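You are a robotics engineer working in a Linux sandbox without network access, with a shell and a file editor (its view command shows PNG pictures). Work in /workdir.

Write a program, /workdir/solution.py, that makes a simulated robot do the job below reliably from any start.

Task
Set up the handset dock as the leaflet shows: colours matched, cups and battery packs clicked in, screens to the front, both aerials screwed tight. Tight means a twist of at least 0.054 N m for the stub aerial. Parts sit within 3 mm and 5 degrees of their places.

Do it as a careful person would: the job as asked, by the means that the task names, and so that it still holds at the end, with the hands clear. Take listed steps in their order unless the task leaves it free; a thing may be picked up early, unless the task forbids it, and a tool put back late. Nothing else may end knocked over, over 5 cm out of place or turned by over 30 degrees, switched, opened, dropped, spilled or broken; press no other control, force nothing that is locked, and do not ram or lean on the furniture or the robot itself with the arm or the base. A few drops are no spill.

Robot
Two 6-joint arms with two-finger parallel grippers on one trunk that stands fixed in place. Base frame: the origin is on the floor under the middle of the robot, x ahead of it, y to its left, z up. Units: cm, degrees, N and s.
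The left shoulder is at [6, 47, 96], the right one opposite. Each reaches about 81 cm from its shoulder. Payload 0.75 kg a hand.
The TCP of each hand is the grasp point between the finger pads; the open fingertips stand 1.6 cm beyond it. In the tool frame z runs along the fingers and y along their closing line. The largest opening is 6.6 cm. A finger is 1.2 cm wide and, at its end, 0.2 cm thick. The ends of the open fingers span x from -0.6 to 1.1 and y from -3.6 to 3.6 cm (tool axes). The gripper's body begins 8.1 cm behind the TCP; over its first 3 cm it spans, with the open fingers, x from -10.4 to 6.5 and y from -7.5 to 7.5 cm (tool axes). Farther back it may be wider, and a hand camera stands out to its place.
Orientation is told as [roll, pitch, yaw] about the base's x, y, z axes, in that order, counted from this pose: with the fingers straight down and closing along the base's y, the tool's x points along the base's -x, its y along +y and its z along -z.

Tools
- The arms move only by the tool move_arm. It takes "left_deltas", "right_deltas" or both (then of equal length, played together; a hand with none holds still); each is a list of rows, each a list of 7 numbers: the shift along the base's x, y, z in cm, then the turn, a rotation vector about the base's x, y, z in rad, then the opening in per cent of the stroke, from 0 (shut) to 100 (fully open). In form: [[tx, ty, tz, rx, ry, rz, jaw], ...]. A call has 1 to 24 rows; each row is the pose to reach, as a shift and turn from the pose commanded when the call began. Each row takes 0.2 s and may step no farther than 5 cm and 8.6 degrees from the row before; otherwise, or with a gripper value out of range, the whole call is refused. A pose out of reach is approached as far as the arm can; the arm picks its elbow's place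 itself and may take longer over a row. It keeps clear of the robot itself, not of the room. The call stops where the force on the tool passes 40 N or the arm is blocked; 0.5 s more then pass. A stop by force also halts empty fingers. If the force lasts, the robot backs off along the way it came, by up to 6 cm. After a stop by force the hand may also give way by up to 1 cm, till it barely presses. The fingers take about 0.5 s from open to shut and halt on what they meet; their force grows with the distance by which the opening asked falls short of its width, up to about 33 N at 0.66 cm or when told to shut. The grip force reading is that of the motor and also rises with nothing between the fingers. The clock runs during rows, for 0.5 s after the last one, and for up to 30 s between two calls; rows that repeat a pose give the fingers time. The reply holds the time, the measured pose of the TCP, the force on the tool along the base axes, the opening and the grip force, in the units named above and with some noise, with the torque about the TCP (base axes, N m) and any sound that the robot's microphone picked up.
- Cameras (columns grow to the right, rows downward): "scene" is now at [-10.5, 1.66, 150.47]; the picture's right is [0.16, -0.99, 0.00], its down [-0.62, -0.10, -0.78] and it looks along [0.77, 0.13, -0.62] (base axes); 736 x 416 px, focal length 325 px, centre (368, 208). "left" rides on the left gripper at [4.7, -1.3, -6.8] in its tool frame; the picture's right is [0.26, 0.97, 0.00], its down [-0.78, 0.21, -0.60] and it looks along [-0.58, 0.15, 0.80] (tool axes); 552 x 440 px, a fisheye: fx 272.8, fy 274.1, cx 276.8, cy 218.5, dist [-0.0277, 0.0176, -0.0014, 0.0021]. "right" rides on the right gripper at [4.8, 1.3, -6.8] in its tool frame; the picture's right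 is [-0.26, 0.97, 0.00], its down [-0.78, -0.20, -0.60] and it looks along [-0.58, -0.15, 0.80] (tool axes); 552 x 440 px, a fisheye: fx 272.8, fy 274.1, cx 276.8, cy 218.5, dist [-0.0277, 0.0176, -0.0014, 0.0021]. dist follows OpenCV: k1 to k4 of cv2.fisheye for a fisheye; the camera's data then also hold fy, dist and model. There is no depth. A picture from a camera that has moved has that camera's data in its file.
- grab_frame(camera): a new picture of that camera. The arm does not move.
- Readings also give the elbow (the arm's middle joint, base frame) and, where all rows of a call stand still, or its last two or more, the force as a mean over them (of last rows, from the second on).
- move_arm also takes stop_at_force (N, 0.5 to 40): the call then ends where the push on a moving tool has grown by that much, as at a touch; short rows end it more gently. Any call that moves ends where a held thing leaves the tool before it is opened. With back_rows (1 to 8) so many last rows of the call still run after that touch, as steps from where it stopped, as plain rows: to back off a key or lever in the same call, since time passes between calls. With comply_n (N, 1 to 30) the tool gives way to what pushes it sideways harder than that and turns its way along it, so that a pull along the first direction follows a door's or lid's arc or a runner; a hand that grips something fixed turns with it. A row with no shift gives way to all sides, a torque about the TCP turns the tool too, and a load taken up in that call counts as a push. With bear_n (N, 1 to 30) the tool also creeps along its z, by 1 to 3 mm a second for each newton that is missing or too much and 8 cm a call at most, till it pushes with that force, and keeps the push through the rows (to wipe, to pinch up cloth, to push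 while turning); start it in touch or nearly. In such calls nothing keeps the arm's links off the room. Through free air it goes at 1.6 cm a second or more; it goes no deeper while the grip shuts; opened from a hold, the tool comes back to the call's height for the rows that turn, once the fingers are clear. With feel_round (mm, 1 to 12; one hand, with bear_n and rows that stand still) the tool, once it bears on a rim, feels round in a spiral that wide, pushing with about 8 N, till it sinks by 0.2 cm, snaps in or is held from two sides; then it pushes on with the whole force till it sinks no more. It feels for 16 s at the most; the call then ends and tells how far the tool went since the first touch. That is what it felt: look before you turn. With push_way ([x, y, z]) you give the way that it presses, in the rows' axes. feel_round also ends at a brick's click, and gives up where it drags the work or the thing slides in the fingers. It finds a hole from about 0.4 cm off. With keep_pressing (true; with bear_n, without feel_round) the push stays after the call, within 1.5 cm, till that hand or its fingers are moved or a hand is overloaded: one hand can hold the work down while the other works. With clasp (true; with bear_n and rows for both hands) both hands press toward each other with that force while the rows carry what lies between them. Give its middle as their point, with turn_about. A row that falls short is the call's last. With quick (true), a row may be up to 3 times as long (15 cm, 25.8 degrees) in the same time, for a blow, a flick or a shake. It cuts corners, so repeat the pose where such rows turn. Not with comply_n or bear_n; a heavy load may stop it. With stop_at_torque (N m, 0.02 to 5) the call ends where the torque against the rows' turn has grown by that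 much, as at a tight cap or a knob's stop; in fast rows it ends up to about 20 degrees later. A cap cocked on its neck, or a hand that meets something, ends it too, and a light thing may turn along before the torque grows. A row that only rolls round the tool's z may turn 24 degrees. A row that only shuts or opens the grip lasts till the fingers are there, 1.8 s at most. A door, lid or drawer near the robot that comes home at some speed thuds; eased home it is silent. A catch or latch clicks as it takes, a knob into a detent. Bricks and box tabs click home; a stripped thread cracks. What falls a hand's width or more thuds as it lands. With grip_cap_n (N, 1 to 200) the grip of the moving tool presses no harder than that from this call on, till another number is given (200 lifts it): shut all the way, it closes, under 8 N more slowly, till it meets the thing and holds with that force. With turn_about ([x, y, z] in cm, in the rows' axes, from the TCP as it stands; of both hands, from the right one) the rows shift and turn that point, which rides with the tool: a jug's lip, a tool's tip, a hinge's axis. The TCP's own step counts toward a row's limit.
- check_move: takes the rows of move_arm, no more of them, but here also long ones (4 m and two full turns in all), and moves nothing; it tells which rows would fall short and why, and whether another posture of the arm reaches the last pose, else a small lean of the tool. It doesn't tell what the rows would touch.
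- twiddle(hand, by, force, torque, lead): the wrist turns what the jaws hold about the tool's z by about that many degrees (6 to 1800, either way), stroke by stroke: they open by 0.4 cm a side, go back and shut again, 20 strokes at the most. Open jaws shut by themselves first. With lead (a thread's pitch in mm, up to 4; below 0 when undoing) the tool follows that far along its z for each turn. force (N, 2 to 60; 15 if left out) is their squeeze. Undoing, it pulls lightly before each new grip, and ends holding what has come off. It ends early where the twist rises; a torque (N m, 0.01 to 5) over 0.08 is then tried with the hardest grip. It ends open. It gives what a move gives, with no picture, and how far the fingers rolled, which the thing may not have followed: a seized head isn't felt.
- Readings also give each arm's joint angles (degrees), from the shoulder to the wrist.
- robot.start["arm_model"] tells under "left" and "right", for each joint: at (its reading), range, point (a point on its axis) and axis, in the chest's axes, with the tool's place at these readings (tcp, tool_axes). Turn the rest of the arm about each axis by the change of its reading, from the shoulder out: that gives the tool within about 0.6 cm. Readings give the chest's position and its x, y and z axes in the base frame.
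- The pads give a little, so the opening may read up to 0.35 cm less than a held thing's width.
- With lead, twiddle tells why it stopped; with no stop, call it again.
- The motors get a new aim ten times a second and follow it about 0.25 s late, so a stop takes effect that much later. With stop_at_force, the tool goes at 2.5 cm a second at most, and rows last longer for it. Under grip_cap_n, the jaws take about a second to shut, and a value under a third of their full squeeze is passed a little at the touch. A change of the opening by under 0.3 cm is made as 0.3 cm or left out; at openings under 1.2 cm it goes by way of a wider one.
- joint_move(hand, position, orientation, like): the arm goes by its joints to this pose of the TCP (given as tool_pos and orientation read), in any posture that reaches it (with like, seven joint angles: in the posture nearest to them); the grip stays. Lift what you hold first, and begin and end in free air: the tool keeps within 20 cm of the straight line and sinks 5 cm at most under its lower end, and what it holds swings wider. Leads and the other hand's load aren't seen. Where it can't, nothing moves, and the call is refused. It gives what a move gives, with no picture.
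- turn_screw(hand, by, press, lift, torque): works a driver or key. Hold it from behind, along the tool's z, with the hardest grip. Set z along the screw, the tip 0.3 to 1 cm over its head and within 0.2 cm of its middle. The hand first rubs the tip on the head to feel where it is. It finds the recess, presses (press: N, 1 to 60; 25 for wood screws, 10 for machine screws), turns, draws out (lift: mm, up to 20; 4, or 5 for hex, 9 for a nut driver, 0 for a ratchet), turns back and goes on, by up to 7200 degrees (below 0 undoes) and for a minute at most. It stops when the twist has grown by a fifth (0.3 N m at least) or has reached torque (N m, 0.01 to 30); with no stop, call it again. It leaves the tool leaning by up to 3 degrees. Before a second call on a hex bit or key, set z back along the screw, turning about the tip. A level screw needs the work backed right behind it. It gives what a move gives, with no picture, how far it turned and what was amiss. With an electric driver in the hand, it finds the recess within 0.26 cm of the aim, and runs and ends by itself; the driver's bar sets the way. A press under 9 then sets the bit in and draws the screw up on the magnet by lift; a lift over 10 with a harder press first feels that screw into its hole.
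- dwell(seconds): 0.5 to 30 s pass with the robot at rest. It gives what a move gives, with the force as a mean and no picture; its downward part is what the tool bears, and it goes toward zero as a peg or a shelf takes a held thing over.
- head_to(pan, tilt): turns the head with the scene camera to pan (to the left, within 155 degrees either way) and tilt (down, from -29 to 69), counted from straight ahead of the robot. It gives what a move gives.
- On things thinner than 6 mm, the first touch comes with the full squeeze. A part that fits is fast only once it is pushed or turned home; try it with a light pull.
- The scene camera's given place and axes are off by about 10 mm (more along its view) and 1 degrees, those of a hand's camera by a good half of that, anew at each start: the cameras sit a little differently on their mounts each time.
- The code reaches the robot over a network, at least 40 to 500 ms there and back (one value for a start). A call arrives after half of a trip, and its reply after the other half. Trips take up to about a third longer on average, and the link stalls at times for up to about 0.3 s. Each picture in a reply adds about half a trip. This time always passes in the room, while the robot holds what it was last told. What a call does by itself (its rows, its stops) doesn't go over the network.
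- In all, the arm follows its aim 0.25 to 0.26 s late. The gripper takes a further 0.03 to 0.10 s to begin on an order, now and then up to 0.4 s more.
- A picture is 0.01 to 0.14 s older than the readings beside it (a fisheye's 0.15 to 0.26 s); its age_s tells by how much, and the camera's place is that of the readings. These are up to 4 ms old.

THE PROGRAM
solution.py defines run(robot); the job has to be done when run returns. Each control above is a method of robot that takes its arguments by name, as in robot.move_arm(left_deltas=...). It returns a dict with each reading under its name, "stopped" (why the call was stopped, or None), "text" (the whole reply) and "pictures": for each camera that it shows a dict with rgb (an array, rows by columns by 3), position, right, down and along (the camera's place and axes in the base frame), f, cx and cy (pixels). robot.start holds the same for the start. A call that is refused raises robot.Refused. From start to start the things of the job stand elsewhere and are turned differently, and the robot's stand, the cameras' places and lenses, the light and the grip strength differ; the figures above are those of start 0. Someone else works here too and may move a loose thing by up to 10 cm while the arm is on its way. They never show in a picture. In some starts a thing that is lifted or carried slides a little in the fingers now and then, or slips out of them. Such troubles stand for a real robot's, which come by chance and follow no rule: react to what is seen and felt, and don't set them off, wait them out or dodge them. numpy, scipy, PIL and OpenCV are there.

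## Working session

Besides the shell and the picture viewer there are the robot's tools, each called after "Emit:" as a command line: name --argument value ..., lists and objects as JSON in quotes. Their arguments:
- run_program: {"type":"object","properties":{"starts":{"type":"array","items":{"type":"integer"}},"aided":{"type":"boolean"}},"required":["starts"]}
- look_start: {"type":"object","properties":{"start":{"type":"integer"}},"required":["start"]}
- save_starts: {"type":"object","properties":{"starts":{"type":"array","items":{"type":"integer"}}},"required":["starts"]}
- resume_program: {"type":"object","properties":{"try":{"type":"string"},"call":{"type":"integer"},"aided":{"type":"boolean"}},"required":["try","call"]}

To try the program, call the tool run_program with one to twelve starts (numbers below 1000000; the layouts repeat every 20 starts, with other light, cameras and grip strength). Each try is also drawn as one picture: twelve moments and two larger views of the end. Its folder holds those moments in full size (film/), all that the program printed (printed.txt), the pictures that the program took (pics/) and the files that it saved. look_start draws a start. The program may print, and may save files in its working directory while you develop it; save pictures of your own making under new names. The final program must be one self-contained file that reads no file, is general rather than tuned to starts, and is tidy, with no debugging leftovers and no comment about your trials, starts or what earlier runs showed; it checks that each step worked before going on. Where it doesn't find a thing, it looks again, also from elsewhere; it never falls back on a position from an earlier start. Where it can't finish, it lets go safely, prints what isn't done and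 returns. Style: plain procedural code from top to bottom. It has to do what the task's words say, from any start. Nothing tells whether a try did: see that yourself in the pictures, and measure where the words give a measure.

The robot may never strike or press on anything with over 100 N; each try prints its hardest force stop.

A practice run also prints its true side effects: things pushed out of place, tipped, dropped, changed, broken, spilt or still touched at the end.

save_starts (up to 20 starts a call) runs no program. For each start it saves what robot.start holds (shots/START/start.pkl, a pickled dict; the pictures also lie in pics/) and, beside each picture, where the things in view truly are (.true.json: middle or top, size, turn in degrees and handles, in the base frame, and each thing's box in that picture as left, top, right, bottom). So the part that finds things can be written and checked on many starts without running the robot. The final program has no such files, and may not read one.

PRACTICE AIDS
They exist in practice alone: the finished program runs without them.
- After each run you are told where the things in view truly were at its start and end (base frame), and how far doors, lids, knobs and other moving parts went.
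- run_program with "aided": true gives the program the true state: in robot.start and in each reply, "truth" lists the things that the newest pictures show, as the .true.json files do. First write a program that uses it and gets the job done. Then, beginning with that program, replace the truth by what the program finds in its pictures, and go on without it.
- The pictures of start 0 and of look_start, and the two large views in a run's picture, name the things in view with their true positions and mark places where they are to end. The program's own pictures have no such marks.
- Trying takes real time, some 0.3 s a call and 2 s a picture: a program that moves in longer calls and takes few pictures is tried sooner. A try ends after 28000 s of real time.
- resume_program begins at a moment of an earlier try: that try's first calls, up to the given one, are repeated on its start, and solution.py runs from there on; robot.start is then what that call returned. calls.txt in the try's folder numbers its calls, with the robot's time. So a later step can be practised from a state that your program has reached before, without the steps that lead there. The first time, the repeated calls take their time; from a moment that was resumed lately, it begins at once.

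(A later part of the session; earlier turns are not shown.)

```bash
cd /workdir && cat src/d_motion.py
```

```text
# ---------------------------------------------------------------- room to move

# Space off the board that is left to the leaflet, to whatever lies at the sides, and to the robot's stand.
KEEP_OUT = [(shift(41, 5, 0), np.array([19, 35, 30])), (shift(18, 67, 0), np.array([42, 20, 5])),
            (shift(18, -67, 0), np.array([42, 20, 7])), (shift(-47, 0, 0), np.array([23, 80, 10]))]


def fill(low, high, radius):
    """Spheres (x, y, z, radius) that fill a box."""
    low, high = np.add(low, radius), np.subtract(high, radius)
    counts = np.ceil(np.maximum(high - low, 0) / (1.5 * radius) - 0.01).astype(int) + 1
    centres = grid(*[np.linspace(a, b, n) if n > 1 else [(a + b) / 2] for a, b, n in zip(low, high, counts)])
    return np.c_[centres, np.full(len(centres), radius)]


def hand_spheres():
    """Spheres in tool axes; the last column tells to which side each goes when the fingers open."""
    finger = []
    for z in (1.4, 0.9, 0.3, -0.4, -1.2, -2.2, -3.4, -4.8, -6.6):
        half, inner, outer = (np.interp(-z, -FINGER[:, 0], FINGER[:, k]) for k in (1, 2, 3))
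        finger.append(fill([PAD[0] - half, inner, z], [PAD[0] + half, outer, z], (outer - inner) / 2))
    finger = np.vstack(finger)
    body = np.vstack([fill([-2.4, -7.7, -11.1], [2.8, 7.7, -8.0], 1.55), fill([-10.6, -2.4, -13], [-5.6, 2.4, -8.4], 1.4),
                      fill([3.6, -2.2, -9.4], [6.7, 2.2, -6.3], 1.2), fill([-6, -2, -14], [4, 2, -10], 2),
                      fill([-3.2, -3.2, -23], [3.2, 3.2, -10], 3.2)])
    return np.vstack([np.c_[spheres, np.full(len(spheres), side)]
                      for spheres, side in ((finger, 1), (finger * [1, -1, 1, 1], -1), (body, 0))])


HAND_SPHERES = hand_spheres()
HAND_SLOP = 0.1 * norm(HAND_SPHERES[:, :3] - 1.5 * Z)     # farther from the fingertips, more room is wanted


def other_hand(hand):
    return HANDS[hand == "left"]


def load_of(hand):
    return [thing for thing in parts() if rides_on(thing, hand)]


def hand_at(poses, gaps):
    """The centres of the hand's spheres at these tool poses and openings."""
    return apply(poses, HAND_SPHERES[:, :3] + np.multiply.outer(np.multiply.outer(gaps, HAND_SPHERES[:, 4] / 2), Y))


def arm_spheres(hand, joints, gap):
    """Centres and radii of spheres over hand and forearm, for each row of joint angles."""
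    base = ARM[hand]["base"]
    elbow, wrist, pose = links(joints + ARM[hand]["offset"])
    forearm = apply(base, wrist[:, None] + np.linspace(0.1, 1, 7)[:, None] * (elbow - wrist)[:, None])
    return np.concatenate([hand_at(base @ pose, gap), forearm], 1), np.r_[HAND_SPHERES[:, 3], [3.5] * 7]


def blocks_of(things):
    """The things as boxes: the pose of the middle and half the size."""
    blocks = []
    for thing in things:
        pose = where(thing)
        if thing["name"] == "dock":
            blocks.append((pose @ shift(0, 0, DOCK_TOP / 2), thing["half"] * [1, 1, 0] + DOCK_TOP / 2 * Z))
            blocks += [(pose @ shift(x, y, DOCK_TOP), np.array([0.5, 0.5, STUD_HEIGHT])) for x, y in STUDS.values()]
        else:
            blocks.append((pose @ shift(*thing["middle"]), thing["half"]))
    return blocks


def room(centres, radii, wanted, blocks):
    """For each row of spheres, the smallest gap to the blocks as a share of the gap wanted; 1 at most."""
    least = np.ones(len(centres))
    lowest, highest = (centres - (radii + wanted)[:, None]).min(1), (centres + (radii + wanted)[:, None]).max(1)
    for pose, half in blocks:
        reach = np.abs(pose[:3, :3]) @ half
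        near = np.flatnonzero(((lowest < pose[:3, 3] + reach) & (highest > pose[:3, 3] - reach)).all(1) & (least > -1))
        outside = np.abs((centres[near] - pose[:3, 3]) @ pose[:3, :3]) - half
        gaps = norm(np.maximum(outside, 0)) + np.minimum(outside.max(2), 0) - radii
        least[near] = np.minimum(least[near], (gaps / wanted).min(1))
    return least


def hand_room(poses, gaps, things):
    """The room that the hand has among the things when it works at these poses."""
    centres, body = hand_at(poses, gaps), HAND_SPHERES[:, 4] == 0
    return np.minimum(room(centres, HAND_SPHERES[:, 3], 0.3 + HAND_SLOP, blocks_of(things)),
                      room(centres[:, body], HAND_SPHERES[body, 3], HAND_SLOP[body], KEEP_OUT))


def travel_room(hand, joints, gap):
    """The room that the arm and its load have when they pass through these joint angles."""
    load, other = load_of(hand), other_hand(hand)
    centres, radii = arm_spheres(hand, joints, gap)
    wanted = 4 + np.r_[HAND_SLOP, [2] * 7]
    for thing in load:
        spheres = fill(thing["middle"] - thing["half"], thing["middle"] + thing["half"], min(thing["half"].min(), 0.9))
        carried = apply(tool(hand, joints) @ inv(tool(hand)) @ where(thing), spheres[:, :3])
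        centres, radii, wanted = np.concatenate([centres, carried], 1), np.r_[radii, spheres[:, 3]], np.r_[wanted, [4.5] * len(spheres)]
    blocks = blocks_of(thing for thing in placed() if not rides_on(thing, hand)) + KEEP_OUT
    if not all(is_placed(thing) for thing in parts()):
        blocks.append((shift(0, 0, 0), np.array([40, 70, 13])))
    others, sizes = arm_spheres(other, sensed(other)[None], opening(other))
    blocks += [(shift(*point), np.full(3, size + 1)) for point, size in zip(others[0, ::2], sizes[::2]) if size > 1]
    return room(centres, radii, wanted, blocks)


# ---------------------------------------------------------------- moving

def call(tool_name, **arguments):
    reply = getattr(LINK["robot"], tool_name)(**arguments)
    LINK["reading"] = reply
    LINK["clicks"] += any(word in line for line in reply["text"].splitlines() if "heard" in line for word in ("snap", "click"))
    dev_call(tool_name, arguments, reply)  # DEV
    return reply


def dense(path, step=3.5):
    """The path of joint angles with enough points put between for the tool to make only small steps."""
    points = [path[:1]]
    for start, end in zip(path, path[1:]):
        poses = links(np.linspace(start, end, 9))[2]
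        length = norm(np.diff(poses[:, :3, 3], axis=0)).max() / step
        swing = Rotation.from_matrix(poses[1:, :3, :3] @ np.swapaxes(poses[:-1, :3, :3], 1, 2)).magnitude().max() / 0.125
        points.append(np.linspace(start, end, 2 + int(8 * max(length, swing)))[1:])
    return np.vstack(points)


def send(hand, path, rest=0, **options):
    """Commands the joints along the path. Tells whether the robot went through with it."""
    arm = ARM[hand]
    path = np.array([arm["aim"], *path] + [path[-1]] * rest)
    path[1:, 2], path[1:, 4] = np.maximum(path[1:, 2], np.radians(17)), np.maximum(path[1:, 4], np.radians(10))
    path = dense(path)[1:]
    for piece in np.array_split(path, (len(path) + 23) // 24):
        start = links(arm["aim"])[2]
        rows = [[*between(start, pose).tolist(), 100 * arm["jaw"] / WIDEST] for pose in links(piece)[2]]
        reply = call("move_arm", **{hand + "_deltas": rows}, **options)
        arm["aim"] = piece[-1]
        if reply["stopped"] or "out of reach" in reply["text"]:
            arm["aim"], arm["astray"] = sensed(hand), True
            return False
    return True


def set_aim(hand, joints):
    """Goes to these joint angles by an absolute command, after which the robot's aim is known for sure."""
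    pose = SHOULDER[hand] @ links(joints)[2]
    angles = Rotation.from_matrix(pose[:3, :3] @ STRAIGHT_DOWN).as_euler("xyz", degrees=True)
    like = np.insert(np.degrees(joints * JOINT_SIGNS[hand]), 2, 0)
    try:
        reply = call("joint_move", hand=hand, position=pose[:3, 3].tolist(), orientation=angles.tolist(), like=like.tolist())
    except LINK["robot"].Refused:
        return
    ARM[hand].update(aim=sensed(hand) if reply["stopped"] else joints, astray=bool(reply["stopped"]))


def grip(hand, width, **options):
    ARM[hand]["jaw"] = float(np.clip(width, 0, WIDEST))
    return send(hand, [ARM[hand]["aim"]], 1, **options)


def route(hand, goal, gap):
    """The least risky way to the goal on which the arm first rises by its shoulder and at last sinks by it."""
    start, shoulder = sensed(hand), np.eye(6)[1]
    rises = grid(*[[0, 0.1, 0.22, 0.36, 0.55]] * 2)
    best = np.inf, None
    for first, second in rises[np.argsort(rises.sum(1))]:
        path = np.array([start, start - first * shoulder, goal - second * shoulder, goal])
        if best[0] > 0.1 * (first + second):
            risk = (np.exp(6 - 6 * travel_room(hand, dense(path, 1.8), gap)) - 1).sum() / 400
            best = min(best, (risk + 0.1 * (first + second), path), key=lambda pair: pair[0])
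    return best[1]


def aim_for(hand, joints):
    """The aim that makes the joints settle at these angles, but for their play."""
    heights = links(joints[..., None, :] + 1e-5 * np.eye(7, 6))[2][..., 2, 3]
    return joints + SAG * (heights[..., :6] - heights[..., 6:]) / 1e-5 + ARM[hand]["bias"]


def learn_bias(hand, start, least):
    """Learns how far off their aim the joints settle; those that came more than the least angle have used up their play."""
    arm, here = ARM[hand], sensed(hand)
    lag = arm["aim"] - aim_for(hand, here)
    play = np.where(np.abs(here - start) > least, PLAY * np.sign(here - start), np.clip(lag, -PLAY, PLAY))
    arm["bias"] = arm["bias"] + 0.25 * np.clip(lag - play, -0.012, 0.012)


def travel(hand, goal, jaw=None):
    """Goes through free air to these joint angles. Tells whether it got there."""
    arm = ARM[hand]
    if not np.isfinite(goal).all():
        return False
    if arm["astray"]:
        set_aim(hand, aim_for(hand, sensed(hand)) - 0.02 * np.eye(6)[1])
    arm.update(base=arm["stand"], jaw=arm["jaw"] if jaw is None else jaw)
    way = route(hand, goal, max(arm["jaw"], opening(hand)))
    path, trailing, origin = [], np.zeros(6), way[0]
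    for start, end, step in zip(way, way[1:], (2, 3.5, 2)):
        if norm(end - start) > 0:
            moving = np.abs(end - start) > CLOSE_ENOUGH
            trailing, origin = np.where(moving, PLAY * np.sign(end - start), trailing), np.where(moving, start, origin)
            path += list(aim_for(hand, dense(np.array([start, end, end]), step)[1:]) + trailing)
    went = send(hand, path or [arm["aim"]], 1)
    if went:
        learn_bias(hand, origin, 0.03)
    return went


def park(hand):
    if np.abs(sensed(hand) - PARKED).max() > 0.1:
        travel(hand, PARKED)


def give_for(hand, force, point):
    """How far beyond their place the joints must be aimed for the tool to push with this force at this point."""
    joints = sensed(hand)
    poses = tool(hand, np.vstack([joints, joints + 1e-5 * np.eye(6)]))
    places = apply(poses, apply(inv(poses[0]), point)) / 100
    return (places[1:] - places[0]) / 1e-5 @ force / STIFFNESS


def nudge(hand, target, push=None, point=None, step=1.0, rest=1):
    """One straight move to the target that allows for the play in the joints; in touch, with a push (N) at a point."""
    start, here = sensed(hand), tool(hand)
    way = between(here, target)
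    count = 1 + int(max(norm(way[:3]) / step, norm(way[3:]) / (0.08 * step)))
    path = joints_for(hand, moved(here, np.outer(np.arange(1, count + 1) / count, way), here[:3, 3])) - start
    path = path[np.isfinite(path).all(1)]
    if not len(path):
        return False
    give = 0 if push is None else give_for(hand, np.asarray(push, float), target[:3, 3] if point is None else point)
    side = np.sign(path[-1] + give) * (np.abs(path[-1] + give) > CLOSE_ENOUGH)
    went = send(hand, aim_for(hand, start + path) + give + PLAY * side, rest)
    if went and push is None:
        learn_bias(hand, start, 1.5 * CLOSE_ENOUGH)
    return went


def sweep(hand, poses, push=np.zeros(3), **options):
    """Takes the tool through these close poses, the first of which is about where it is, with a push (N) at the pads."""
    joints = joints_for(hand, poses[1:])
    if not np.isfinite(joints).all():
        return False
    trailing = [np.clip(ARM[hand]["aim"] - aim_for(hand, sensed(hand)), -PLAY, PLAY)]
    for step in np.diff([sensed(hand), *joints], axis=0):
        trailing.append(np.clip(trailing[-1] + 4 * step, -PLAY, PLAY))
    return send(hand, aim_for(hand, joints) + trailing[1:] + give_for(hand, push, apply(tool(hand), PAD)), **options)


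def settle(hand, target, within, tries, point=PAD, upright=0.5):
    """Nudges till a point of the tool is within so many cm of its target; errors in height count by `upright`."""
    for attempt in range(tries + 1):
        error = between(tool(hand), target, point)
        if norm(error[:3] * [1, 1, upright]) < within and norm(error[3:]) < 0.008 + 0.05 * within:
            return True
        if attempt == tries or not nudge(hand, target):
            return False


def descend(hand, target, within=0.12):
    """Comes straight down on the target from above it. Tells whether nothing was in the way."""
    height = tool(hand)[2, 3] - target[2, 3]
    settle(hand, lifted(target, height), 2 * within, 3, upright=0.2)
    for stop in np.linspace(height, 0.3, 2 + int(height / 2.2))[1:]:
        if not nudge(hand, lifted(target, stop)):
            return False
        if tool(hand)[2, 3] - target[2, 3] > stop + 0.9:
            bias = ARM[hand]["bias"]
            nudge(hand, lifted(target, stop))
            if tool(hand)[2, 3] - target[2, 3] > stop + 0.9:
                ARM[hand]["bias"] = bias
                return False
        settle(hand, lifted(target, stop), 2.5 * within, 2, upright=0)
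    return True


def rise(hand, height):
    """Goes straight up, or as far as the arm reaches."""
    target = lifted(tool(hand), height)
    nudge(hand, lifted(tool(hand), min(height, 1.5)), step=0.5)
    return nudge(hand, target, step=1.5, rest=1)


# ---------------------------------------------------------------- looking about

def viewpoints(hand, point, nearest, farthest, count=900):
    """Joint angles from which the hand's camera has a clear view of the point, with their costs and the camera's places."""
    lean = np.c_[RANDOM.normal(0, 0.5, (count, 2)), np.zeros(count)]
    axes = rot(lean) @ turn(Z, RANDOM.uniform(0, 360, count))[:, :3, :3] @ STRAIGHT_DOWN
    eye, distance = ARM[hand]["mount"][:3, 3], RANDOM.uniform(nearest, farthest, count)
    poses = frame(axes, point) @ frame(place=-eye - np.outer(distance, unit(np.array([-0.33, -0.04 * eye[1], 1]))))
    joints, eyes = joints_for(hand, poses), apply(poses, eye)
    cost = strain(joints)
    keep = np.flatnonzero(np.isfinite(cost) & (eyes[:, 2] - point[2] > 0.3 * distance))
    keep = keep[travel_room(hand, joints[keep], WIDEST) >= 0.8]
    scene = [(thing, pose) for thing, pose in present_scene() if (np.abs(apply(inv(pose), point) - thing["middle"]) > thing["half"] + 0.3).any()]
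    keep = keep[cast(scene, point, unit(eyes[keep] - point))["depth"] > distance[keep]]
    return joints[keep], cost[keep], eyes[keep]


def look_at(point, hands=HANDS, distances=(15, 24), unlike=(), steep=1):
    """A picture of the point by whichever of the hands can best take it, from another side than these pictures."""
    choices = []
    for hand in hands:
        joints, cost, eyes = viewpoints(hand, point, *distances)
        cost = cost + 0.25 * np.abs(joints - sensed(hand)).max(1) + 0.04 * norm(eyes - point) - steep * unit(eyes - point)[:, 2]
        for picture in unlike:
            cost += 4 * np.maximum(unit(eyes - point) @ unit(picture["pose"][:3, 3] - point) - 0.5, 0)
        if len(cost):
            choices.append((cost.min(), hand, joints[cost.argmin()]))
    if not choices:
        return []
    _, hand, joints = min(choices, key=lambda choice: choice[0])
    if not load_of(other_hand(hand)):
        park(other_hand(hand))
    travel(hand, joints, WIDEST)
    return [look(hand)]


def find_dock():
    """The dock's pose in the robot's base frame, or None."""
    tilts = [(0, 52), (0, 42), (20, 50), (-20, 50), (0, 62)]
    for pan, tilt in tilts:
        call("head_to", pan=pan, tilt=tilt)
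        picture = grab("scene")

        def score(poses):
            return dock_likeness(picture, inv(picture["pose"]) @ poses)
        guesses = grid(np.arange(24, 76, 1.5), np.arange(-30, 31, 2.0), [70, 75, 80], [-24, -12, 0, 12, 24])
        poses = frame(place=guesses[:, :3]) @ turn(Z, guesses[:, 3])
        scores = np.concatenate([score(some) for some in np.array_split(poses, 10)])
        pose, merit = climb(score, poses[np.argsort(-scores)[:8]], [1, 1, 2, 0, 0, 0.08], np.zeros(3))
        picture["pose"] = inv(pose) @ picture["pose"]
        camera = fit([picture], [(THINGS["dock"], FIXED)], 2, leeway([2, 2, 3], [0.3, 0.3, 4]))[0]
        dev_note("dock", merit, pose[:3, 3], THINGS["dock"]["support"], (given_pose(picture) @ inv(camera))[:3, 3])  # DEV
        if merit > 0.6 and THINGS["dock"]["support"] > 0.4:
            return given_pose(picture) @ inv(camera)
    return None


def solve_arm(hand, shots, base):
    """Fits the arm's base, its joints' offsets and its camera's mount to where the camera was seen to be."""
    joints, cameras = (np.array(column) for column in zip(*shots))
    spread = np.r_[2, 2, 2, 0.015, 0.015, 0.04, 0.03, 0.03, 0.03, 0.06, 0.06, 0.06, 0.4, 0.4, 0.6, 0.007, 0.007, 0.007]

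    def model(values):
        values = values * spread
        return dict(base=moved(base, values[:6], np.zeros(3)), offset=values[6:12],
                    mount=MOUNT[hand] @ frame(rot(values[15:]), values[12:15]))

    def misfit(values):
        arm = model(values)
        error = arm["base"] @ links(joints + arm["offset"])[2] @ arm["mount"] @ inv(cameras)
        return np.r_[np.c_[error[:, :3, 3] / 0.06, Rotation.from_matrix(error[:, :3, :3]).as_rotvec() / 0.004].ravel(), values]
    values = least_squares(misfit, np.zeros(18)).x
    values = least_squares(misfit, values, loss="soft_l1").x
    ARM[hand].update(model(values), stand=model(values)["base"])
    dev_note("arm", hand, len(shots), "rms", np.sqrt((misfit(values)[:-18].reshape(-1, 6) ** 2).mean(0)), values * spread)  # DEV
    return np.abs(misfit(values)[:-18]).reshape(-1, 6).max(1)


def calibrate(hand):
    """Views the dock from many postures. Returns the pictures, or None if the arm could not be pinned down."""
    dock, base, shots, pictures, tried = THINGS["dock"], ARM[hand]["base"], [], [], [PARKED]
    side = 1 if hand == "left" else -1
    for attempt in range(22):
        point = np.array([0, side * RANDOM.uniform(-3, 12), DOCK_TOP + 1.5])
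        joints, cost, eyes = viewpoints(hand, point, 22, 32)
        if not len(joints):
            continue
        novelty = norm((joints[:, None] - tried) * [3, 1.5, 1.5, 1, 1.5, 0.6]).min(1) * min(attempt / 2, 1)
        cost += 0.5 * np.abs(joints - sensed(hand)).max(1) - 2 * novelty - 3 * np.minimum(unit(eyes - point)[:, 2], 0.8)
        tried.append(joints[cost.argmin()])
        travel(hand, tried[-1], WIDEST)
        picture = look(hand)
        if len(shots) < 5:
            spread, wrist = np.array([1.5, 1.5, 1.5, 0.07, 0.07, 0.07]), apply(picture["pose"], -8 * Z)
            guesses = moved(picture["pose"], RANDOM.normal(size=(3000, 6)) * spread, wrist)
            picture["pose"], _ = climb(lambda poses: dock_likeness(picture, inv(poses)), guesses, spread / 2, 25 * Z, 7)
        camera = fit([picture], [(dock, FIXED)], 10, leeway(2, 4))[0]
        dev_note("view", np.degrees(picture["joints"]), dock["support"], dock["shown"])  # DEV
        if dock["support"] > 0.55 and dock["shown"] > 200:
            shots.append((picture["joints"], camera))
            pictures.append(picture)
            misfits = solve_arm(hand, shots, base)
            if len(shots) > 5 and misfits.max() > 6:
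                del shots[misfits.argmax()], pictures[misfits.argmax()]
                misfits = solve_arm(hand, shots, base)
            if len(shots) >= 10 and misfits.max() <= 6:
                for picture, (_, camera) in zip(pictures, shots):
                    picture["pose"] = camera
                return pictures
    return None
```

```bash
cd /workdir && cat src/e_a_plan.py src/e_b_handle.py src/e_bb_seat.py src/e_c_job.py
```

```text
# ---------------------------------------------------------------- planning grasps

# For each kind: closing axis, width, the point between the pads, how far the fingertips reach past it, and a cost.
GRIPS = dict(
    handset=[(Y, 5.2, (0, 0, z), 0.7, 0.06 * abs(z - 6.5)) for z in (3, 5, 7, 9, 11)],
    cup=[(X, 3.8, (0, y, 2.2), 0.6, 0.3 * abs(y)) for y in (-1.5, 0, 1.5)] + [(X, 3.8, (0, 0, 2.1), 0.1, 0.7)]
    + [(Z, 4.2, (0, y, 2.1), 0.5, 0.7) for y in (-2.85, 2.85)] + [(Y, 6.2, (0, 0, 2.1), 0.6, 1.5)],
    pack=[(Y, 4.2, (1.55, 0, z), 0.65, 0.3 * abs(z)) for z in (-1.5, 0, 1.5)]
    + [(Y, 4.2, (1.15, 0, z), 0.15, 1.0) for z in (-1.5, 1.5)],
    stylus=[(Y, 0.98, (0, 0, 9.0), 0.7, 0.1), (Y, 0.74, (0, 0, 6.8), 0.7, 0.03), (Y, 0.74, (0, 0, 5), 0.7, 0), (Y, 0.74, (0, 0, 6), 0.1, 0.7)],
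    aerial=[(Y, 1.08, (0, 0, z), 0.7, 0.04 * abs(z - 6)) for z in (7.6, 6)] + [(Y, 1.08, (0, 0, 5.5), 0.2, 0.7)])

STROKE_JAW = 2.4


def grasps_of(thing):
    """Tool poses in the thing's axes, with the widths, the openings to come with, and the costs."""
    poses, widths, costs = [], [], []
    for closing, width, point, past, cost in GRIPS[thing["kind"]]:
        for side in (closing, -closing):
            along = np.roll(closing, 1)
            axes = turn(closing, np.arange(0, 360, 15)) @ frame(np.c_[np.cross(side, along), side, along])
            poses += list(shift(*point) @ axes @ shift(-PAD[0], 0, past - FINGER[0, 0]))
            widths, costs = widths + [width] * len(axes), costs + [cost] * len(axes)
    poses, widths = np.array(poses), np.array(widths)
    jaws = np.minimum(widths + 2.4, WIDEST)
    own = hand_room(where(thing) @ poses, jaws, [other for other in placed() if other is thing or rides_on(other, thing["name"])])
    keep = own > 0.25
    return dict(pose=poses[keep], width=widths[keep], jaw=jaws[keep], cost=(costs + (1 - own) ** 2)[keep])


def spins_of(thing):
    """The turns that leave the thing looking the same."""
    return turn(Z, np.arange(0, 360, 15 if thing["is_rod"] else 360))


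def hover_height(thing, poses, tools):
    """How far above these tool poses the fingertips, and the thing in them, are clear of what they work on."""
    top = apply(poses, corners(thing))[..., 2].max(-1)
    return np.maximum(top - apply(tools, FINGER[0, 0] * Z)[..., 2] + 1.5, 4.5)


def rate(hand, thing, tools, jaws, heights):
    """What it costs the hand to work on the thing at these tool poses and come from so far above them."""
    cost = np.full(len(tools), np.inf)
    index = np.flatnonzero(tools[:, 2, 2] < 0.2)
    cost[index] = strain(joints_for(hand, tools[index])) + 0.15 * (1 + tools[index, 2, 2])
    index = np.flatnonzero(np.isfinite(cost))
    cost[index] += 0.3 * strain(joints_for(hand, lifted(tools[index], heights[index])), 26)
    index = np.flatnonzero(np.isfinite(cost))
    others = [other for other in placed() if other is not thing and not rides_on(other, thing["name"])]
    for some in np.array_split(index, 1 + len(index) // 3000):
        space = hand_room(tools[some], jaws[some], others)
        cost[some] += np.where(space > 0.2, 2 * (1 - space) ** 2, np.inf)
    return cost


def rate_grasps(hand, thing, poses, grasps):
    """For each pose of the thing and each grasp, the least cost, and the pose spun so as to have it."""
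    spun = poses[:, None, None] @ spins_of(thing)[:, None]
    tools = spun @ grasps["pose"]
    shape = tools.shape[:3]
    cost = rate(hand, thing, tools.reshape(-1, 4, 4), np.broadcast_to(grasps["jaw"], shape).ravel(),
                hover_height(thing, spun, tools).ravel()).reshape(shape)
    return cost.min(1), spun[np.arange(len(poses))[:, None], cost.argmin(1), 0]


def free_arcs(hand, aerial, pose, grasps):
    """For each grasp, the widest arc through which the hand can turn the aerial: its anticlockwise end and its width (degrees)."""
    tools = pose @ turn(Z, np.arange(0, 360, 5))[:, None] @ grasps["pose"]
    count = tools.size // 16
    free = rate(hand, aerial, tools.reshape(-1, 4, 4), np.full(count, STROKE_JAW), np.full(count, 4.5)).reshape(72, -1) < 1.6
    runs = np.zeros((144, free.shape[1]), int)
    for k, row in enumerate([*free, *free]):
        runs[k] = row * (runs[k - 1] + 1)
    return 5 * runs.argmax(0), 5 * np.clip(runs.max(0) - 1, 0, 24)


def view_cost(hand, grasps):
    """What it costs to aim a rod's end, which the hand's camera has to see past the fingertips."""
    end, tips = (point - ARM[hand]["mount"][:3, 3] for point in (inv(grasps["pose"])[:, :3, 3], FINGER[0, 0] * Z))
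    clear = np.degrees(np.arctan2(end[:, 0], end[:, 2]) - np.arctan2(tips[0], tips[2]))
    return np.where(clear < 9, 5, 0.012 * np.abs(clear - 22))


def free_stations(thing):
    """Poses in which the thing could be set down on the board for a new grasp, and their costs."""
    spheres = fill(thing["middle"] - thing["half"], thing["middle"] + thing["half"], min(thing["half"].min(), 1.3))
    blocks = blocks_of(other for other in placed()
                       if other["kind"] != "ground" and other is not thing and not rides_on(other, thing["name"]))
    poses, costs = [], []
    for up, cost in RESTS[thing["kind"]]:
        if cost is not None:
            yaws = [0] if thing["is_rod"] and up is Z else np.arange(0, 360, 30)
            some = resting(thing, up, grid([-12.5, 0], np.arange(-36, 37, 6.0), yaws))
            keep = (ground_height(apply(some, corners(thing)) * 1.02) == 0).all(1)
            keep &= room(apply(some, spheres[:, :3]), spheres[:, 3], np.full(len(spheres), 2.2), blocks) >= 1
            poses += list(some[keep])
            costs += [cost] * keep.sum()
    return np.array(poses).reshape(-1, 4, 4), np.array(costs)


def plan(thing, goal):
    """The first move on the cheapest way to bring the thing to the goal, setting it down for new grasps if need be.

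    Returns the hand, the grasp, the poses to take it from and to, and whether that is the goal; None if there is no way.
    """
    grasps = grasps_of(thing)
    poses, rest_costs = np.array([where(thing), goal]), np.zeros(2)
    for with_stations in (False, True):
        if with_stations:
            poses, rest_costs = (np.concatenate(pair) for pair in zip((poses, rest_costs), free_stations(thing)))
        costs, spun = (np.stack(column, 1) for column in zip(*[rate_grasps(hand, thing, poses, grasps) for hand in HANDS]))
        costs = costs + grasps["cost"] / 2
        for pose in thing["failed"]:
            costs[:2] += 0.6 * (norm((grasps["pose"] - pose).reshape(-1, 16)) < 0.5)
        costs[1] = 1.5 * costs[1] + 0.8 * grasps["cost"] + 0.4 * (1 + (goal @ grasps["pose"])[:, 2, 2])
        for side, hand in enumerate(HANDS if thing["is_rod"] else ()):
            costs[1, side] += view_cost(hand, grasps)
            if thing["kind"] == "aerial":
                end, width = free_arcs(hand, thing, goal, grasps)
                costs[1, side] += 90 / (width + 1)
                spun[1, side] = goal @ turn(Z, end - 0.2 * width)
        to_go = np.full(len(poses), np.inf)
        to_go[1] = 0
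        for _ in range(3 * with_stations):
            onward = (costs + to_go[:, None, None]).min(0)
            to_go[2:] = (costs[2:] + onward).min((1, 2)) + 1.5 + rest_costs[2:]
        total = costs[0] + costs + (to_go + 0.01 * norm(poses[:, :3, 3] - poses[0, :3, 3]))[:, None, None]
        if total.min() < 2:
            break
    if not np.isfinite(total.min()):
        return None
    stop, side, k = np.unravel_index(total.argmin(), total.shape)
    grasp = {key: value[k] for key, value in grasps.items()}
    dev_note("plan", thing["name"], HANDS[side], "total", total.min(), "pick", costs[0, side, k], "place", costs[stop, side, k], "to", apply(poses[stop], thing["middle"]), poses[stop][2, :3], "grasp", apply(grasp["pose"], PAD), "dir", (spun[0, side, k] @ grasp["pose"])[:3, 2], (spun[stop, side, k] @ grasp["pose"])[:3, 2], np.degrees(joints_for(HANDS[side], spun[stop, side, k] @ grasp["pose"])).round())  # DEV
    return HANDS[side], grasp, spun[0, side, k], spun[stop, side, k], stop == 1


# ---------------------------------------------------------------- handling parts

def forget(thing):
    if is_placed(thing):
        thing["last_seen"] = where(thing)
    thing.update(on=None, at=None)
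    dev_note("FORGET", thing["name"])  # DEV


def find(thing):
    """Looks for a thing from several sides, first where it was last seen and then all over the table."""
    forget(thing)
    near = np.zeros(2) if thing["last_seen"] is None else apply(thing["last_seen"], thing["middle"])[:2]
    pictures, margin = [], 0
    for _ in range(4):
        if margin < 0.25:
            pictures += look_at(np.r_[near, 2], HANDS, (22, 32), pictures)
            margin = search(thing, pictures, near - 14, near + 14) if len(pictures) > 1 else 0
            near = centre(thing)[:2] if margin else near
    for _ in range(2):
        if not margin:
            for x, y in grid([-12, 8], [-36, -18, 0, 18, 36]):
                pictures += look_at(np.array([x, y, 2.0]), HANDS, (26, 36), pictures[-1:])
            margin = search(thing, pictures) or search(thing, pictures, (-23, -55), (30, 55))
    dev_note("FOUND", thing["name"], margin, margin and centre(thing), margin and where(thing)[2, :3])  # DEV
    for rider in riders(thing) if margin else ():
        before = rider["at"]
        fit(sorted(pictures, key=lambda picture: norm(picture["pose"][:3, 3] - centre(thing)))[:4], [(rider, leeway(0.2, 2))], 4)
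        rider["at"] = before
        if centre(rider)[2] < ground_height(centre(rider)) or (rider["shown"] > 40 and not is_confirmed(rider)):
            forget(rider)
    return margin > 0


def holds(hand, thing):
    return thing["on"] == hand and opening(hand) > min(0.8 * thing["half"].min(), 0.3)


def inspect(hand, thing, beside=()):
    """Sees how the thing lies in the fingers, and where these others lie. Tells whether all are about as expected."""
    if not holds(hand, thing):
        return False
    picture = look(hand)
    if track(hand, picture, thing, leeway([0.25, 0.08, 0.25], [1.5, 4, 1.5], tool(hand)[:3, :3]), 3.5) is False:
        return False
    for other in beside:
        is_fixture = other["kind"] == "fixture"
        if track(hand, picture, other, DOCK_LEEWAY if is_fixture else SLIDING) is False and not is_fixture:
            forget(other)
            return False
    return True


def pick(hand, thing, grasp):
    """Takes the thing with this grasp and lifts it. Tells whether the hand then holds it."""
    planned = where(thing) @ grasp["pose"]
    height = hover_height(thing, where(thing), planned)
    park(other_hand(hand))
    if not travel(hand, joints_for(hand, lifted(planned, height)), grasp["jaw"]):
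        return False
    for is_down in (False, True):
        if track(hand, look(hand), thing, rest_leeway(thing, where(thing)), 1 if is_down else 3) is False:
            forget(thing)
            break
        target = min(where(thing) @ spins_of(thing) @ grasp["pose"], key=lambda pose: norm(between(planned, pose)[3:]))
        error = between(planned, target, PAD)
        if norm(error[:3]) > (0.6 if is_down else 1.0) or norm(error[3:]) > 0.2:
            break
        planned = target
        if not is_down and not descend(hand, lifted(target, 0.1), 0.2):
            thing["failed"].append(grasp["pose"])
            break
        if is_down:
            settle(hand, target, 0.13, 5, upright=0.7)
            grip(hand, 0, grip_cap_n=200)
            if abs(opening(hand) + 0.1 - grasp["width"]) > 0.35:
                thing["failed"].append(grasp["pose"])
                grip(hand, grasp["jaw"])
                break
            error, across = between(target, tool(hand), PAD), tool(hand)[:3, 1]
            error = np.r_[across * (error[:3] @ across), error[3:] - across * (error[3:] @ across)]
            attach(thing, hand, moved(target @ inv(grasp["pose"]), error, apply(target, PAD)))
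            rise(hand, height)
            return True
    dev_note("NOPICK", thing["name"], opening(hand))  # DEV
    rise(hand, planned[2, 3] + height - tool(hand)[2, 3])
    return False


def carry(hand, thing, pose):
    """Brings the held thing over this pose. Tells whether it got there with it."""
    target = pose @ inv(thing["at"])
    height = hover_height(thing, pose, target)
    for share in (1, 1, 0.85, 0.7):
        joints = joints_for(hand, lifted(target, share * height))
        if holds(hand, thing) and np.isfinite(strain(joints, 20)) and travel(hand, joints):
            return holds(hand, thing)
    return False


def let_go(hand, thing, jaw, onto=None):
    """Eases the hand, opens it and draws it up."""
    nudge(hand, tool(hand), push=np.zeros(3))
    height = hover_height(thing, where(thing), tool(hand))
    attach(thing, onto)
    grip(hand, jaw)
    rise(hand, height)


def put_down(hand, thing, pose, jaw):
    """Sets the held thing, which hangs over this pose, down in it."""
    target = pose @ inv(thing["at"])
    descend(hand, lifted(target, 0.3), 0.25)
    settle(hand, lifted(target, 0.4), 0.2, 3, apply(inv(target), apply(pose, thing["middle"]) * [1, 1, 0]))
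    for depth in (0, 0.15, 0.4, 0.7):
        before = tool(hand)[2, 3] - target[2, 3]
        nudge(hand, lifted(target, -depth), push=np.zeros(3))
        dev_part("down", hand, thing, pose)  # DEV
        after = tool(hand)[2, 3] - target[2, 3]
        if after < -0.1 or (depth > 0 and before - 0.03 < after < 0.3):
            break
    was_held = holds(hand, thing)
    let_go(hand, thing, jaw)
    set_pose(thing, shift(*(centre(thing) - apply(pose, thing["middle"])) * [1, 1, 0]) @ pose)
    if not was_held:
        forget(thing)


def set_aside(hand, thing, jaw):
    """Frees the hand: sets the thing down on the board if it is still held, and else notes that it is lost."""
    dev_note("ASIDE", thing["name"], opening(hand))  # DEV
    if holds(hand, thing):
        poses, costs = free_stations(thing)
        grasp = dict(pose=inv(thing["at"])[None], jaw=np.array([jaw]))
        rated, spun = rate_grasps(hand, thing, poses, grasp)
        costs = costs + rated[:, 0] + 0.2 * norm((spun[:, 0] - where(thing))[:, :3, :3].reshape(-1, 9))
        if np.isfinite(costs).any() and carry(hand, thing, spun[costs.argmin(), 0]):
            inspect(hand, thing)
            put_down(hand, thing, spun[costs.argmin(), 0], jaw)
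            return
    forget(thing)
    grip(hand, WIDEST)


def fetch(thing, goal_of, beside):
    """Brings a loose thing over its goal. Returns the hand that holds it there and the grasp, or None."""
    for _ in range(12):
        if not all(is_placed(other) or find(other) for other in [thing, *beside]):
            return None
        goal = goal_of()
        move = None if goal is None else plan(thing, goal)
        if move is None:
            return None
        hand, grasp, start, stop, is_goal = move
        set_pose(thing, start)
        if not pick(hand, thing, grasp):
            continue
        if not carry(hand, thing, stop) or not inspect(hand, thing, beside if is_goal else ()):
            set_aside(hand, thing, grasp["jaw"])
        elif is_goal:
            return hand, grasp, stop
        else:
            put_down(hand, thing, stop, grasp["jaw"])
    return None


# ---------------------------------------------------------------- seating parts

def socket_error(thing, goal, socket, point=(0, 0, 0)):
    """How far the thing is from its goal, in the socket's axes: the shift at a point of the socket, and the turn."""
    return between(np.eye(4), inv(socket) @ where(thing) @ inv(goal) @ socket, point)


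def slip_in(hand, thing, seat, half, depth, corner, beside, firmly):
    """Brings a box-shaped plug into its socket: one corner dips in, slides into the socket's corner, and the rest follows.

    seat() gives the thing's goal and the socket: the middle of its floor, with z up. Tells whether the plug went in.
    """
    outward = np.r_[corner, 0]
    tip = outward * np.r_[half, 0]

    def aim(lean, inset, height):
        goal, socket = seat()
        step = np.r_[height * Z - inset * outward, np.cross(Z, outward / np.r_[half, 1]) * 0.15 * lean]
        return socket @ moved(np.eye(4), step, tip) @ inv(socket) @ goal @ inv(thing["at"])

    def push(lean, inset, height, down, aside):
        socket = seat()[1]
        nudge(hand, aim(lean, inset, height), socket[:3, :3] @ (aside * outward - down * Z), apply(socket, tip), rest=1)
        dev_seat(f"push {lean} {inset} {height:.2f} {down} {aside}", hand, thing, seat, tip)  # DEV

    descend(hand, aim(1, 0.35, depth + 0.7), 0.2)
    if not inspect(hand, thing, beside):
        return False
    point = apply(inv(aim(1, 0.35, depth)) @ seat()[1], tip + depth * Z)
    settle(hand, aim(1, 0.35, depth + 0.3), 0.15, 6, point)
    dev_seat("hover", hand, thing, seat, tip)  # DEV
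    for height, down in ((depth - 0.05, 0), (depth - 0.3, 0), (depth - 0.35, 2.5)):
        push(1, 0.35, height, down, 0)
    for aside in firmly * np.array([0.3, 0.6, 1]):
        push(1, 0, depth - 0.45, 3, aside)
    for lean in (0.5, 0):
        push(lean, 0, depth - 0.5, 3.5, 0.75 * firmly)
    push(0, 0, depth - 0.68, 4, 0)
    return socket_error(thing, *seat())[2] < depth - 0.2


def press_home(hand, thing, seat):
    """Presses the held thing straight down, harder and harder, till it clicks."""
    clicks, righting = LINK["clicks"], np.zeros(6)
    for force in range(7, 32, 4):
        goal, socket = seat()
        target = goal @ inv(thing["at"])
        went = nudge(hand, moved(target, righting, socket[:3, 3]), -force * Z, socket[:3, 3], rest=2)
        dev_seat(f"press {force}", hand, thing, seat)  # DEV
        if LINK["clicks"] > clicks or not went:
            break
        righting[3:] += 0.7 * between(tool(hand), target)[3:]
    return LINK["clicks"] > clicks


def lower_into(hand, thing, seat, depth, beside, aside=np.zeros(3)):
    """Lowers the held thing straight into a socket that is so deep. Tells whether it went down to the floor."""
    def aim(height):
        goal, socket = seat()
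        return socket @ shift(*(height * Z + aside)) @ inv(socket) @ goal @ inv(thing["at"])

    descend(hand, aim(depth + 0.6), 0.2)
    if not inspect(hand, thing, beside):
        return False
    foot = apply(inv(aim(0)), seat()[1][:3, 3])
    settle(hand, aim(depth + 0.35), 0.1, 6, foot, 0.3)
    dev_seat("hover", hand, thing, seat)  # DEV
    for height in np.linspace(depth - 0.55, 0, 2 + int(depth / 1.2)):
        for force in (0, 2, 4)[:2 if thing["is_rod"] and height > depth - 1 else 3]:
            nudge(hand, aim(height), -force * Z, apply(tool(hand), foot))
            dev_seat(f"lower {height:.2f} {force}", hand, thing, seat)  # DEV
            if socket_error(thing, *seat())[2] < height + 0.35:
                break
        else:
            return False
    nudge(hand, aim(0), -4 * Z, apply(tool(hand), foot), rest=1)
    dev_seat("floor", hand, thing, seat)  # DEV
    return True


# ---------------------------------------------------------------- the job

def wake(robot):
    LINK.update(robot=robot, reading=robot.start, clicks=0)
    add_kit()
    dev_wrap(robot)  # DEV
    for hand in HANDS:
        ARM[hand] = dict(base=SHOULDER[hand], offset=np.zeros(6), mount=MOUNT[hand], aim=sensed(hand), astray=True,
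                         bias=np.zeros(6), jaw=WIDEST)
        ARM[hand]["given_mount"] = inv(tool(hand)) @ given_pose(robot.start["pictures"][hand])


def survey():
    """Finds the dock, calibrates the arms on it and looks for all parts. Tells whether work can begin."""
    for hand in HANDS:
        set_aim(hand, PARKED)
    dock = find_dock()
    if dock is None:
        return False
    for hand in HANDS:
        ARM[hand]["base"] = ARM[hand]["stand"] = inv(dock) @ SHOULDER[hand]
    pictures = []
    for hand, side in zip(HANDS, (1, -1)):
        if not calibrate(hand):
            return False
        for x, y in ((-10, 16), (2, 24), (2, 35), (-9, 32)):
            pictures += look_at(np.array([x, side * y, 2.0]), [hand], (27, 34), pictures[-1:], steep=3)
        park(hand)
    for kind in ("handset", "cup", "stylus", "pack", "aerial"):
        for thing in of_kind(kind):
            thing["doubtful"] = search(thing, pictures) < 0.1
            dev_note(thing["name"], thing["doubtful"], is_placed(thing) and centre(thing))  # DEV
    LINK["working"] = True  # DEV
    return True


def cup_seat(colour):
    return where(THINGS["dock"]) @ shift(0, BAYS[colour], DOCK_TOP - POCKET_DEPTH)


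def handset_seat(colour):
    return cup_seat(colour) @ shift(0, 0, CUP_FLOOR)


def pack_seat(handset, proud=0.0):
    return where(handset) @ shift(BAY_FLOOR + proud, 0, 7.21)


def stylus_seat(colour):
    return where(THINGS["dock"]) @ shift(-3.6, BAYS[colour] - 5, DOCK_TOP - HOLE_DEPTH)


def aerial_seat(side):
    return where(THINGS["dock"]) @ shift(*STUDS[side], DOCK_TOP + NUT_HEIGHT)
```

```bash
cd /workdir && cat src/x_3.py; cat dev/l.sh; cat dev/ed.py
```

```text
CORNERS = np.array([(1, 1), (-1, -1), (1, -1), (-1, 1)])


def toward_shoulder(hand, socket):
    return np.sign(apply(inv(socket), ARM[hand]["base"][:3, 3])[:2])


def fit_cup(colour):
    cup, dock = THINGS[colour + " cup"], THINGS["dock"]

    def seat():
        return cup_seat(colour), cup_seat(colour)
    held = fetch(cup, lambda: cup_seat(colour), [dock])
    if held is None:
        return False
    hand, grasp, _ = held
    for attempt in range(4):
        corner = toward_shoulder(hand, seat()[1]) * CORNERS[attempt]
        dev_note("ATTEMPT", cup["name"], hand, attempt, corner)
        if slip_in(hand, cup, seat, np.array([1.9, 3.1]), POCKET_DEPTH, corner, [dock], 2.6):
            clicked = press_home(hand, cup, seat)
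            dev_note("CLICK" if clicked else "NOCLICK")
            if clicked:
                break
        rise(hand, 3)
    let_go(hand, cup, grasp["jaw"], "dock")
    set_pose(cup, cup_seat(colour))
    cup["done"] = True
    look(hand)


def lay_pack(handset, pack):
    def seat():
        return pack_seat(handset), pack_seat(handset) @ turn(Y, 90)
    held = fetch(pack, lambda: pack_seat(handset, 0.4), [handset])
    if held is None:
        return False
    hand, grasp, _ = held
    for attempt in range(4):
        corner = toward_shoulder(hand, seat()[1]) * CORNERS[attempt]
        dev_note("ATTEMPT", pack["name"], hand, attempt, corner)
        if slip_in(hand, pack, seat, np.array([3.02, 1.8]), 1.3 - BAY_FLOOR, corner, [handset], 1.0):
            break
        rise(hand, 3)
    inspect(hand, pack, [handset])
    dev_seat("END", hand, pack, seat)
    let_go(hand, pack, grasp["jaw"], handset["name"])
    picture = look(hand)
    set_pose(pack, pack_seat(handset, 0.45))
    track(hand, picture, handset, SLIDING)
    track(hand, picture, pack, leeway(0.2, 3))
    dev_seat("LEFT", hand, pack, seat)
    set_pose(pack, pack_seat(handset, 0.45))


def stand_handset(colour):
    handset, dock = THINGS[colour + " handset"], THINGS["dock"]

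    def seat():
        return handset_seat(colour), handset_seat(colour)
    held = fetch(handset, lambda: handset_seat(colour), [dock])
    if held is None:
        return False
    hand, grasp, _ = held
    for attempt in range(4):
        dev_note("ATTEMPT", handset["name"], hand, attempt)
        if lower_into(hand, handset, seat, 3.4, [dock]):
            break
        rise(hand, 3)
    inspect(hand, handset, [dock])
    dev_seat("END", hand, handset, seat)
    let_go(hand, handset, grasp["jaw"], "dock")
    track(hand, look(hand), handset, leeway([0.3, 0.2, 0.2], [1.5, 3, 2]))
    dev_seat("LEFT", hand, handset, seat)
    set_pose(handset, handset_seat(colour))


def pinches():
    """Tool poses, in a handset's axes, that take it together with its pack, and their costs."""
    roll, pitch, flip, y, z = grid(np.arange(-60, 61, 5), np.arange(-20, 21, 2.5), [-90, 90], [-0.8, 0, 0.8], [0, 0.8, 1.6]).T
    poses = frame(place=np.c_[np.full(len(y), 0.55), y, 7.21 + z]) @ turn(X, roll) @ turn(Y, pitch) @ turn(Z, flip)
    return poses @ frame(STRAIGHT_DOWN) @ shift(*-PAD), (pitch / 10) ** 2 + 0.4 * (y ** 2 + z ** 2)


def best_pinch(handset):
    poses, costs = pinches()
    tools = where(handset) @ poses
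    own = hand_room(tools, np.full(len(tools), WIDEST), [handset] + riders(handset))
    heights = hover_height(handset, where(handset), tools)
    costs = np.array([rate(hand, handset, tools, np.full(len(tools), WIDEST), heights) for hand in HANDS]) + costs + np.where(own > 0.25, (1 - own) ** 2, np.inf)
    side, k = np.unravel_index(costs.argmin(), costs.shape)
    dev_note("pinch", handset["name"], HANDS[side], costs.min(), poses[k][:3, 2], apply(poses[k], PAD), np.degrees(joints_for(HANDS[side], tools[k])).round())
    return (HANDS[side], poses[k], heights[k]) if np.isfinite(costs.min()) else None


def click_pack(colour):
    handset = THINGS[colour + " handset"]
    best = best_pinch(handset)
    if best is None:
        return False
    hand, pose, height = best
    park(other_hand(hand))
    travel(hand, joints_for(hand, lifted(where(handset) @ pose, height)), WIDEST)
    picture = look(hand)
    track(hand, picture, THINGS["dock"], DOCK_LEEWAY)
    track(hand, picture, handset, leeway([0.3, 0.15, 0.05], [1, 3, 2]))
    dev_part("handset", hand, handset, handset_seat(colour))
    target = where(handset) @ pose
    dev_note("down", descend(hand, target, 0.25), settle(hand, target, 0.2, 4))
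    look(hand)
    clicks = LINK["clicks"]
    grip(hand, 4.6)
    for cap in (10, 200):
        grip(hand, 0, grip_cap_n=cap)
        dev_note("PINCH", cap, opening(hand), LINK["reading"][hand + "_finger_force"], LINK["clicks"] - clicks, between(target, tool(hand), PAD))
    look(hand)
    grip(hand, WIDEST)
    rise(hand, height)
    look(hand)
    set_pose(handset, handset_seat(colour))
    if LINK["clicks"] > clicks:
        set_pose(riders(handset)[0], pack_seat(handset))




HOPS = [np.zeros(3)] * 2 + [apply(turn(Z, 140 * k), (0.2 + 0.02 * k) * X) for k in range(12)]


def fit_stylus(colour):
    stylus, dock = THINGS[colour + " stylus"], THINGS["dock"]
    held = fetch(stylus, lambda: stylus_seat(colour), [dock])
    if held is None:
        return False
    hand, grasp, stop = held
    spin = inv(stylus_seat(colour)) @ stop

    def seat():
        return stylus_seat(colour) @ spin, stylus_seat(colour)
    for aside in HOPS:
        dev_note("ATTEMPT", stylus["name"], hand, aside)
        if lower_into(hand, stylus, seat, HOLE_DEPTH, [dock], aside) or socket_error(stylus, *seat())[2] < 1.2:
            break
        rise(hand, 0.8)
    inspect(hand, stylus, [dock])
    dev_seat("END", hand, stylus, seat)
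    let_go(hand, stylus, grasp["jaw"], "dock")
    track(hand, look(hand), stylus, leeway([0.3, 0.3, 0.5], [3, 3, 1]))
    dev_seat("LEFT", hand, stylus, seat)


def fit_aerial(aerial, side, test):
    dock = THINGS["dock"]
    held = fetch(aerial, lambda: aerial_seat(side), [dock])
    if held is None:
        return False
    hand, grasp, stop = held
    spin = inv(aerial_seat(side)) @ stop

    def seat():
        return aerial_seat(side) @ spin, aerial_seat(side)

    def aim(height, angle=0):
        return lifted(seat()[0], height) @ turn(Z, angle) @ inv(aerial["at"])
    for aside in HOPS:
        descend(hand, aim(1.3), 0.2)
        inspect(hand, aerial, [dock])
        settle(hand, shift(*aside) @ aim(1.1), 0.1, 6, aerial["at"][:3, 3], 0.3)
        dev_seat("hover", hand, aerial, seat)
        for force in (0, 1.5, 1.5):
            nudge(hand, shift(*aside) @ aim(0.35), -force * Z, aerial_seat(side)[:3, 3])
            dev_seat("land", hand, aerial, seat)
        inspect(hand, aerial, [dock])
        dev_seat("ON", hand, aerial, seat)
        if socket_error(aerial, *seat())[2] < 0.6:
            break
        rise(hand, 0.8)
    held_at = inv(aerial["at"])
    end, width = (value[0] for value in free_arcs(hand, aerial, seat()[0], dict(pose=held_at[None])))
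    end = (end + 180) % 360 - 180
    dev_note("arc", end, width)
    height, home = socket_error(aerial, *seat())[2], aerial_seat(side)[:3, 3]

    def poses(first, last, drift=np.zeros(3)):
        shares = np.linspace(0, 1, 2 + int(abs(last - first) / 7))
        return frame(place=np.outer(shares, drift)) @ lifted(seat()[0], height) @ turn(Z, first + shares * (last - first)) @ held_at
    first, caps = 0, [14] * int(1750 / width + 1) + test
    for k, cap in enumerate(caps):
        drift = np.clip(home - aerial_seat(side)[:3, 3], -0.25, 0.25) * [1, 1, 0]
        went = sweep(hand, poses(first, end - width, drift), -1.5 * Z, stop_at_torque=0.06 if k < len(caps) - 2 or not test else 0.5)
        dev_note("stroke", k, went, between(poses(first, end - width)[-1], tool(hand), PAD), LINK["reading"][hand + "_moment"], opening(hand), LINK["reading"][hand + "_finger_force"])
        here = np.degrees(between(poses(0, 0)[0], tool(hand))[5])
        if k == 0:
            attach(aerial, "dock")
        grip(hand, STROKE_JAW)
        if k % 3 == 0 or k * width > 1300:
            picture = look(hand)
            track(hand, picture, dock, DOCK_LEEWAY)
            track(hand, picture, aerial, leeway([0.1, 0.1, 0.3], [2, 2, 0.1]))
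            dev_seat("free", hand, aerial, seat)
            dev_note("RAW", [t for t in DEV.get("truth") or [] if "aerial" in t["name"]][:1] if k == 0 else "")
        first = end
        sweep(hand, poses(here, end), rest=1)
        dev_note("back", between(poses(end, end)[-1], tool(hand), PAD), settle(hand, poses(end, end)[-1], 0.2, 2))
        grip(hand, 0, grip_cap_n=caps[min(k + 1, len(caps) - 1)])
    let_go(hand, aerial, grasp["jaw"], "dock")
    look(hand)


def run(robot):
    resumed = dev_resume(robot, "017_start10", 638)
    if resumed:
        for hand in HANDS:
            ARM[hand]["bias"] = np.zeros(6)
        for colour in BAYS:
            fit_stylus(colour)
    else:
        wake(robot)
        if not survey():
            return
    for aerial, side in zip(of_kind("aerial"), STUDS):
        fit_aerial(aerial, side, [] if resumed else [14, 20, 20, 200, 200, 200, 200])
    for hand in HANDS:
        park(hand)
# usage: l.sh RUN_startS [from-pattern] [max lines] [exclude-pattern] ; shows the log after the survey
awk -v p="${2:-plan}" '$0~p{on=1} on' /workdir/runs/$1*/log.txt | grep -Ev "guess|${4:-zzz}" | sed -e 's/ cpu[0-9]*//; s/  */ /g; s/\[ /[/g; s/ \]/]/g; s/ cam \[.*//; s/-0\. /0. /g; s/\. / /g; s/\.\]/]/g' | cut -c1-210 | head -${3:-150}
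def sub(f,a,b):
    f='/workdir/src/'+f;s=open(f).read();assert s.count(a)==1,(f,a,s.count(a));open(f,'w').write(s.replace(a,b))
def redef(f,name,text):
    "replace a whole top-level function"
    import re
    f='/workdir/src/'+f;s=open(f).read();m=re.search(r'^def '+name+r'\(.*?(?=\n\n\n|\n\Z)',s,re.S|re.M);assert m,name
    open(f,'w').write(s[:m.start()]+text.strip('\n')+s[m.end():])
```

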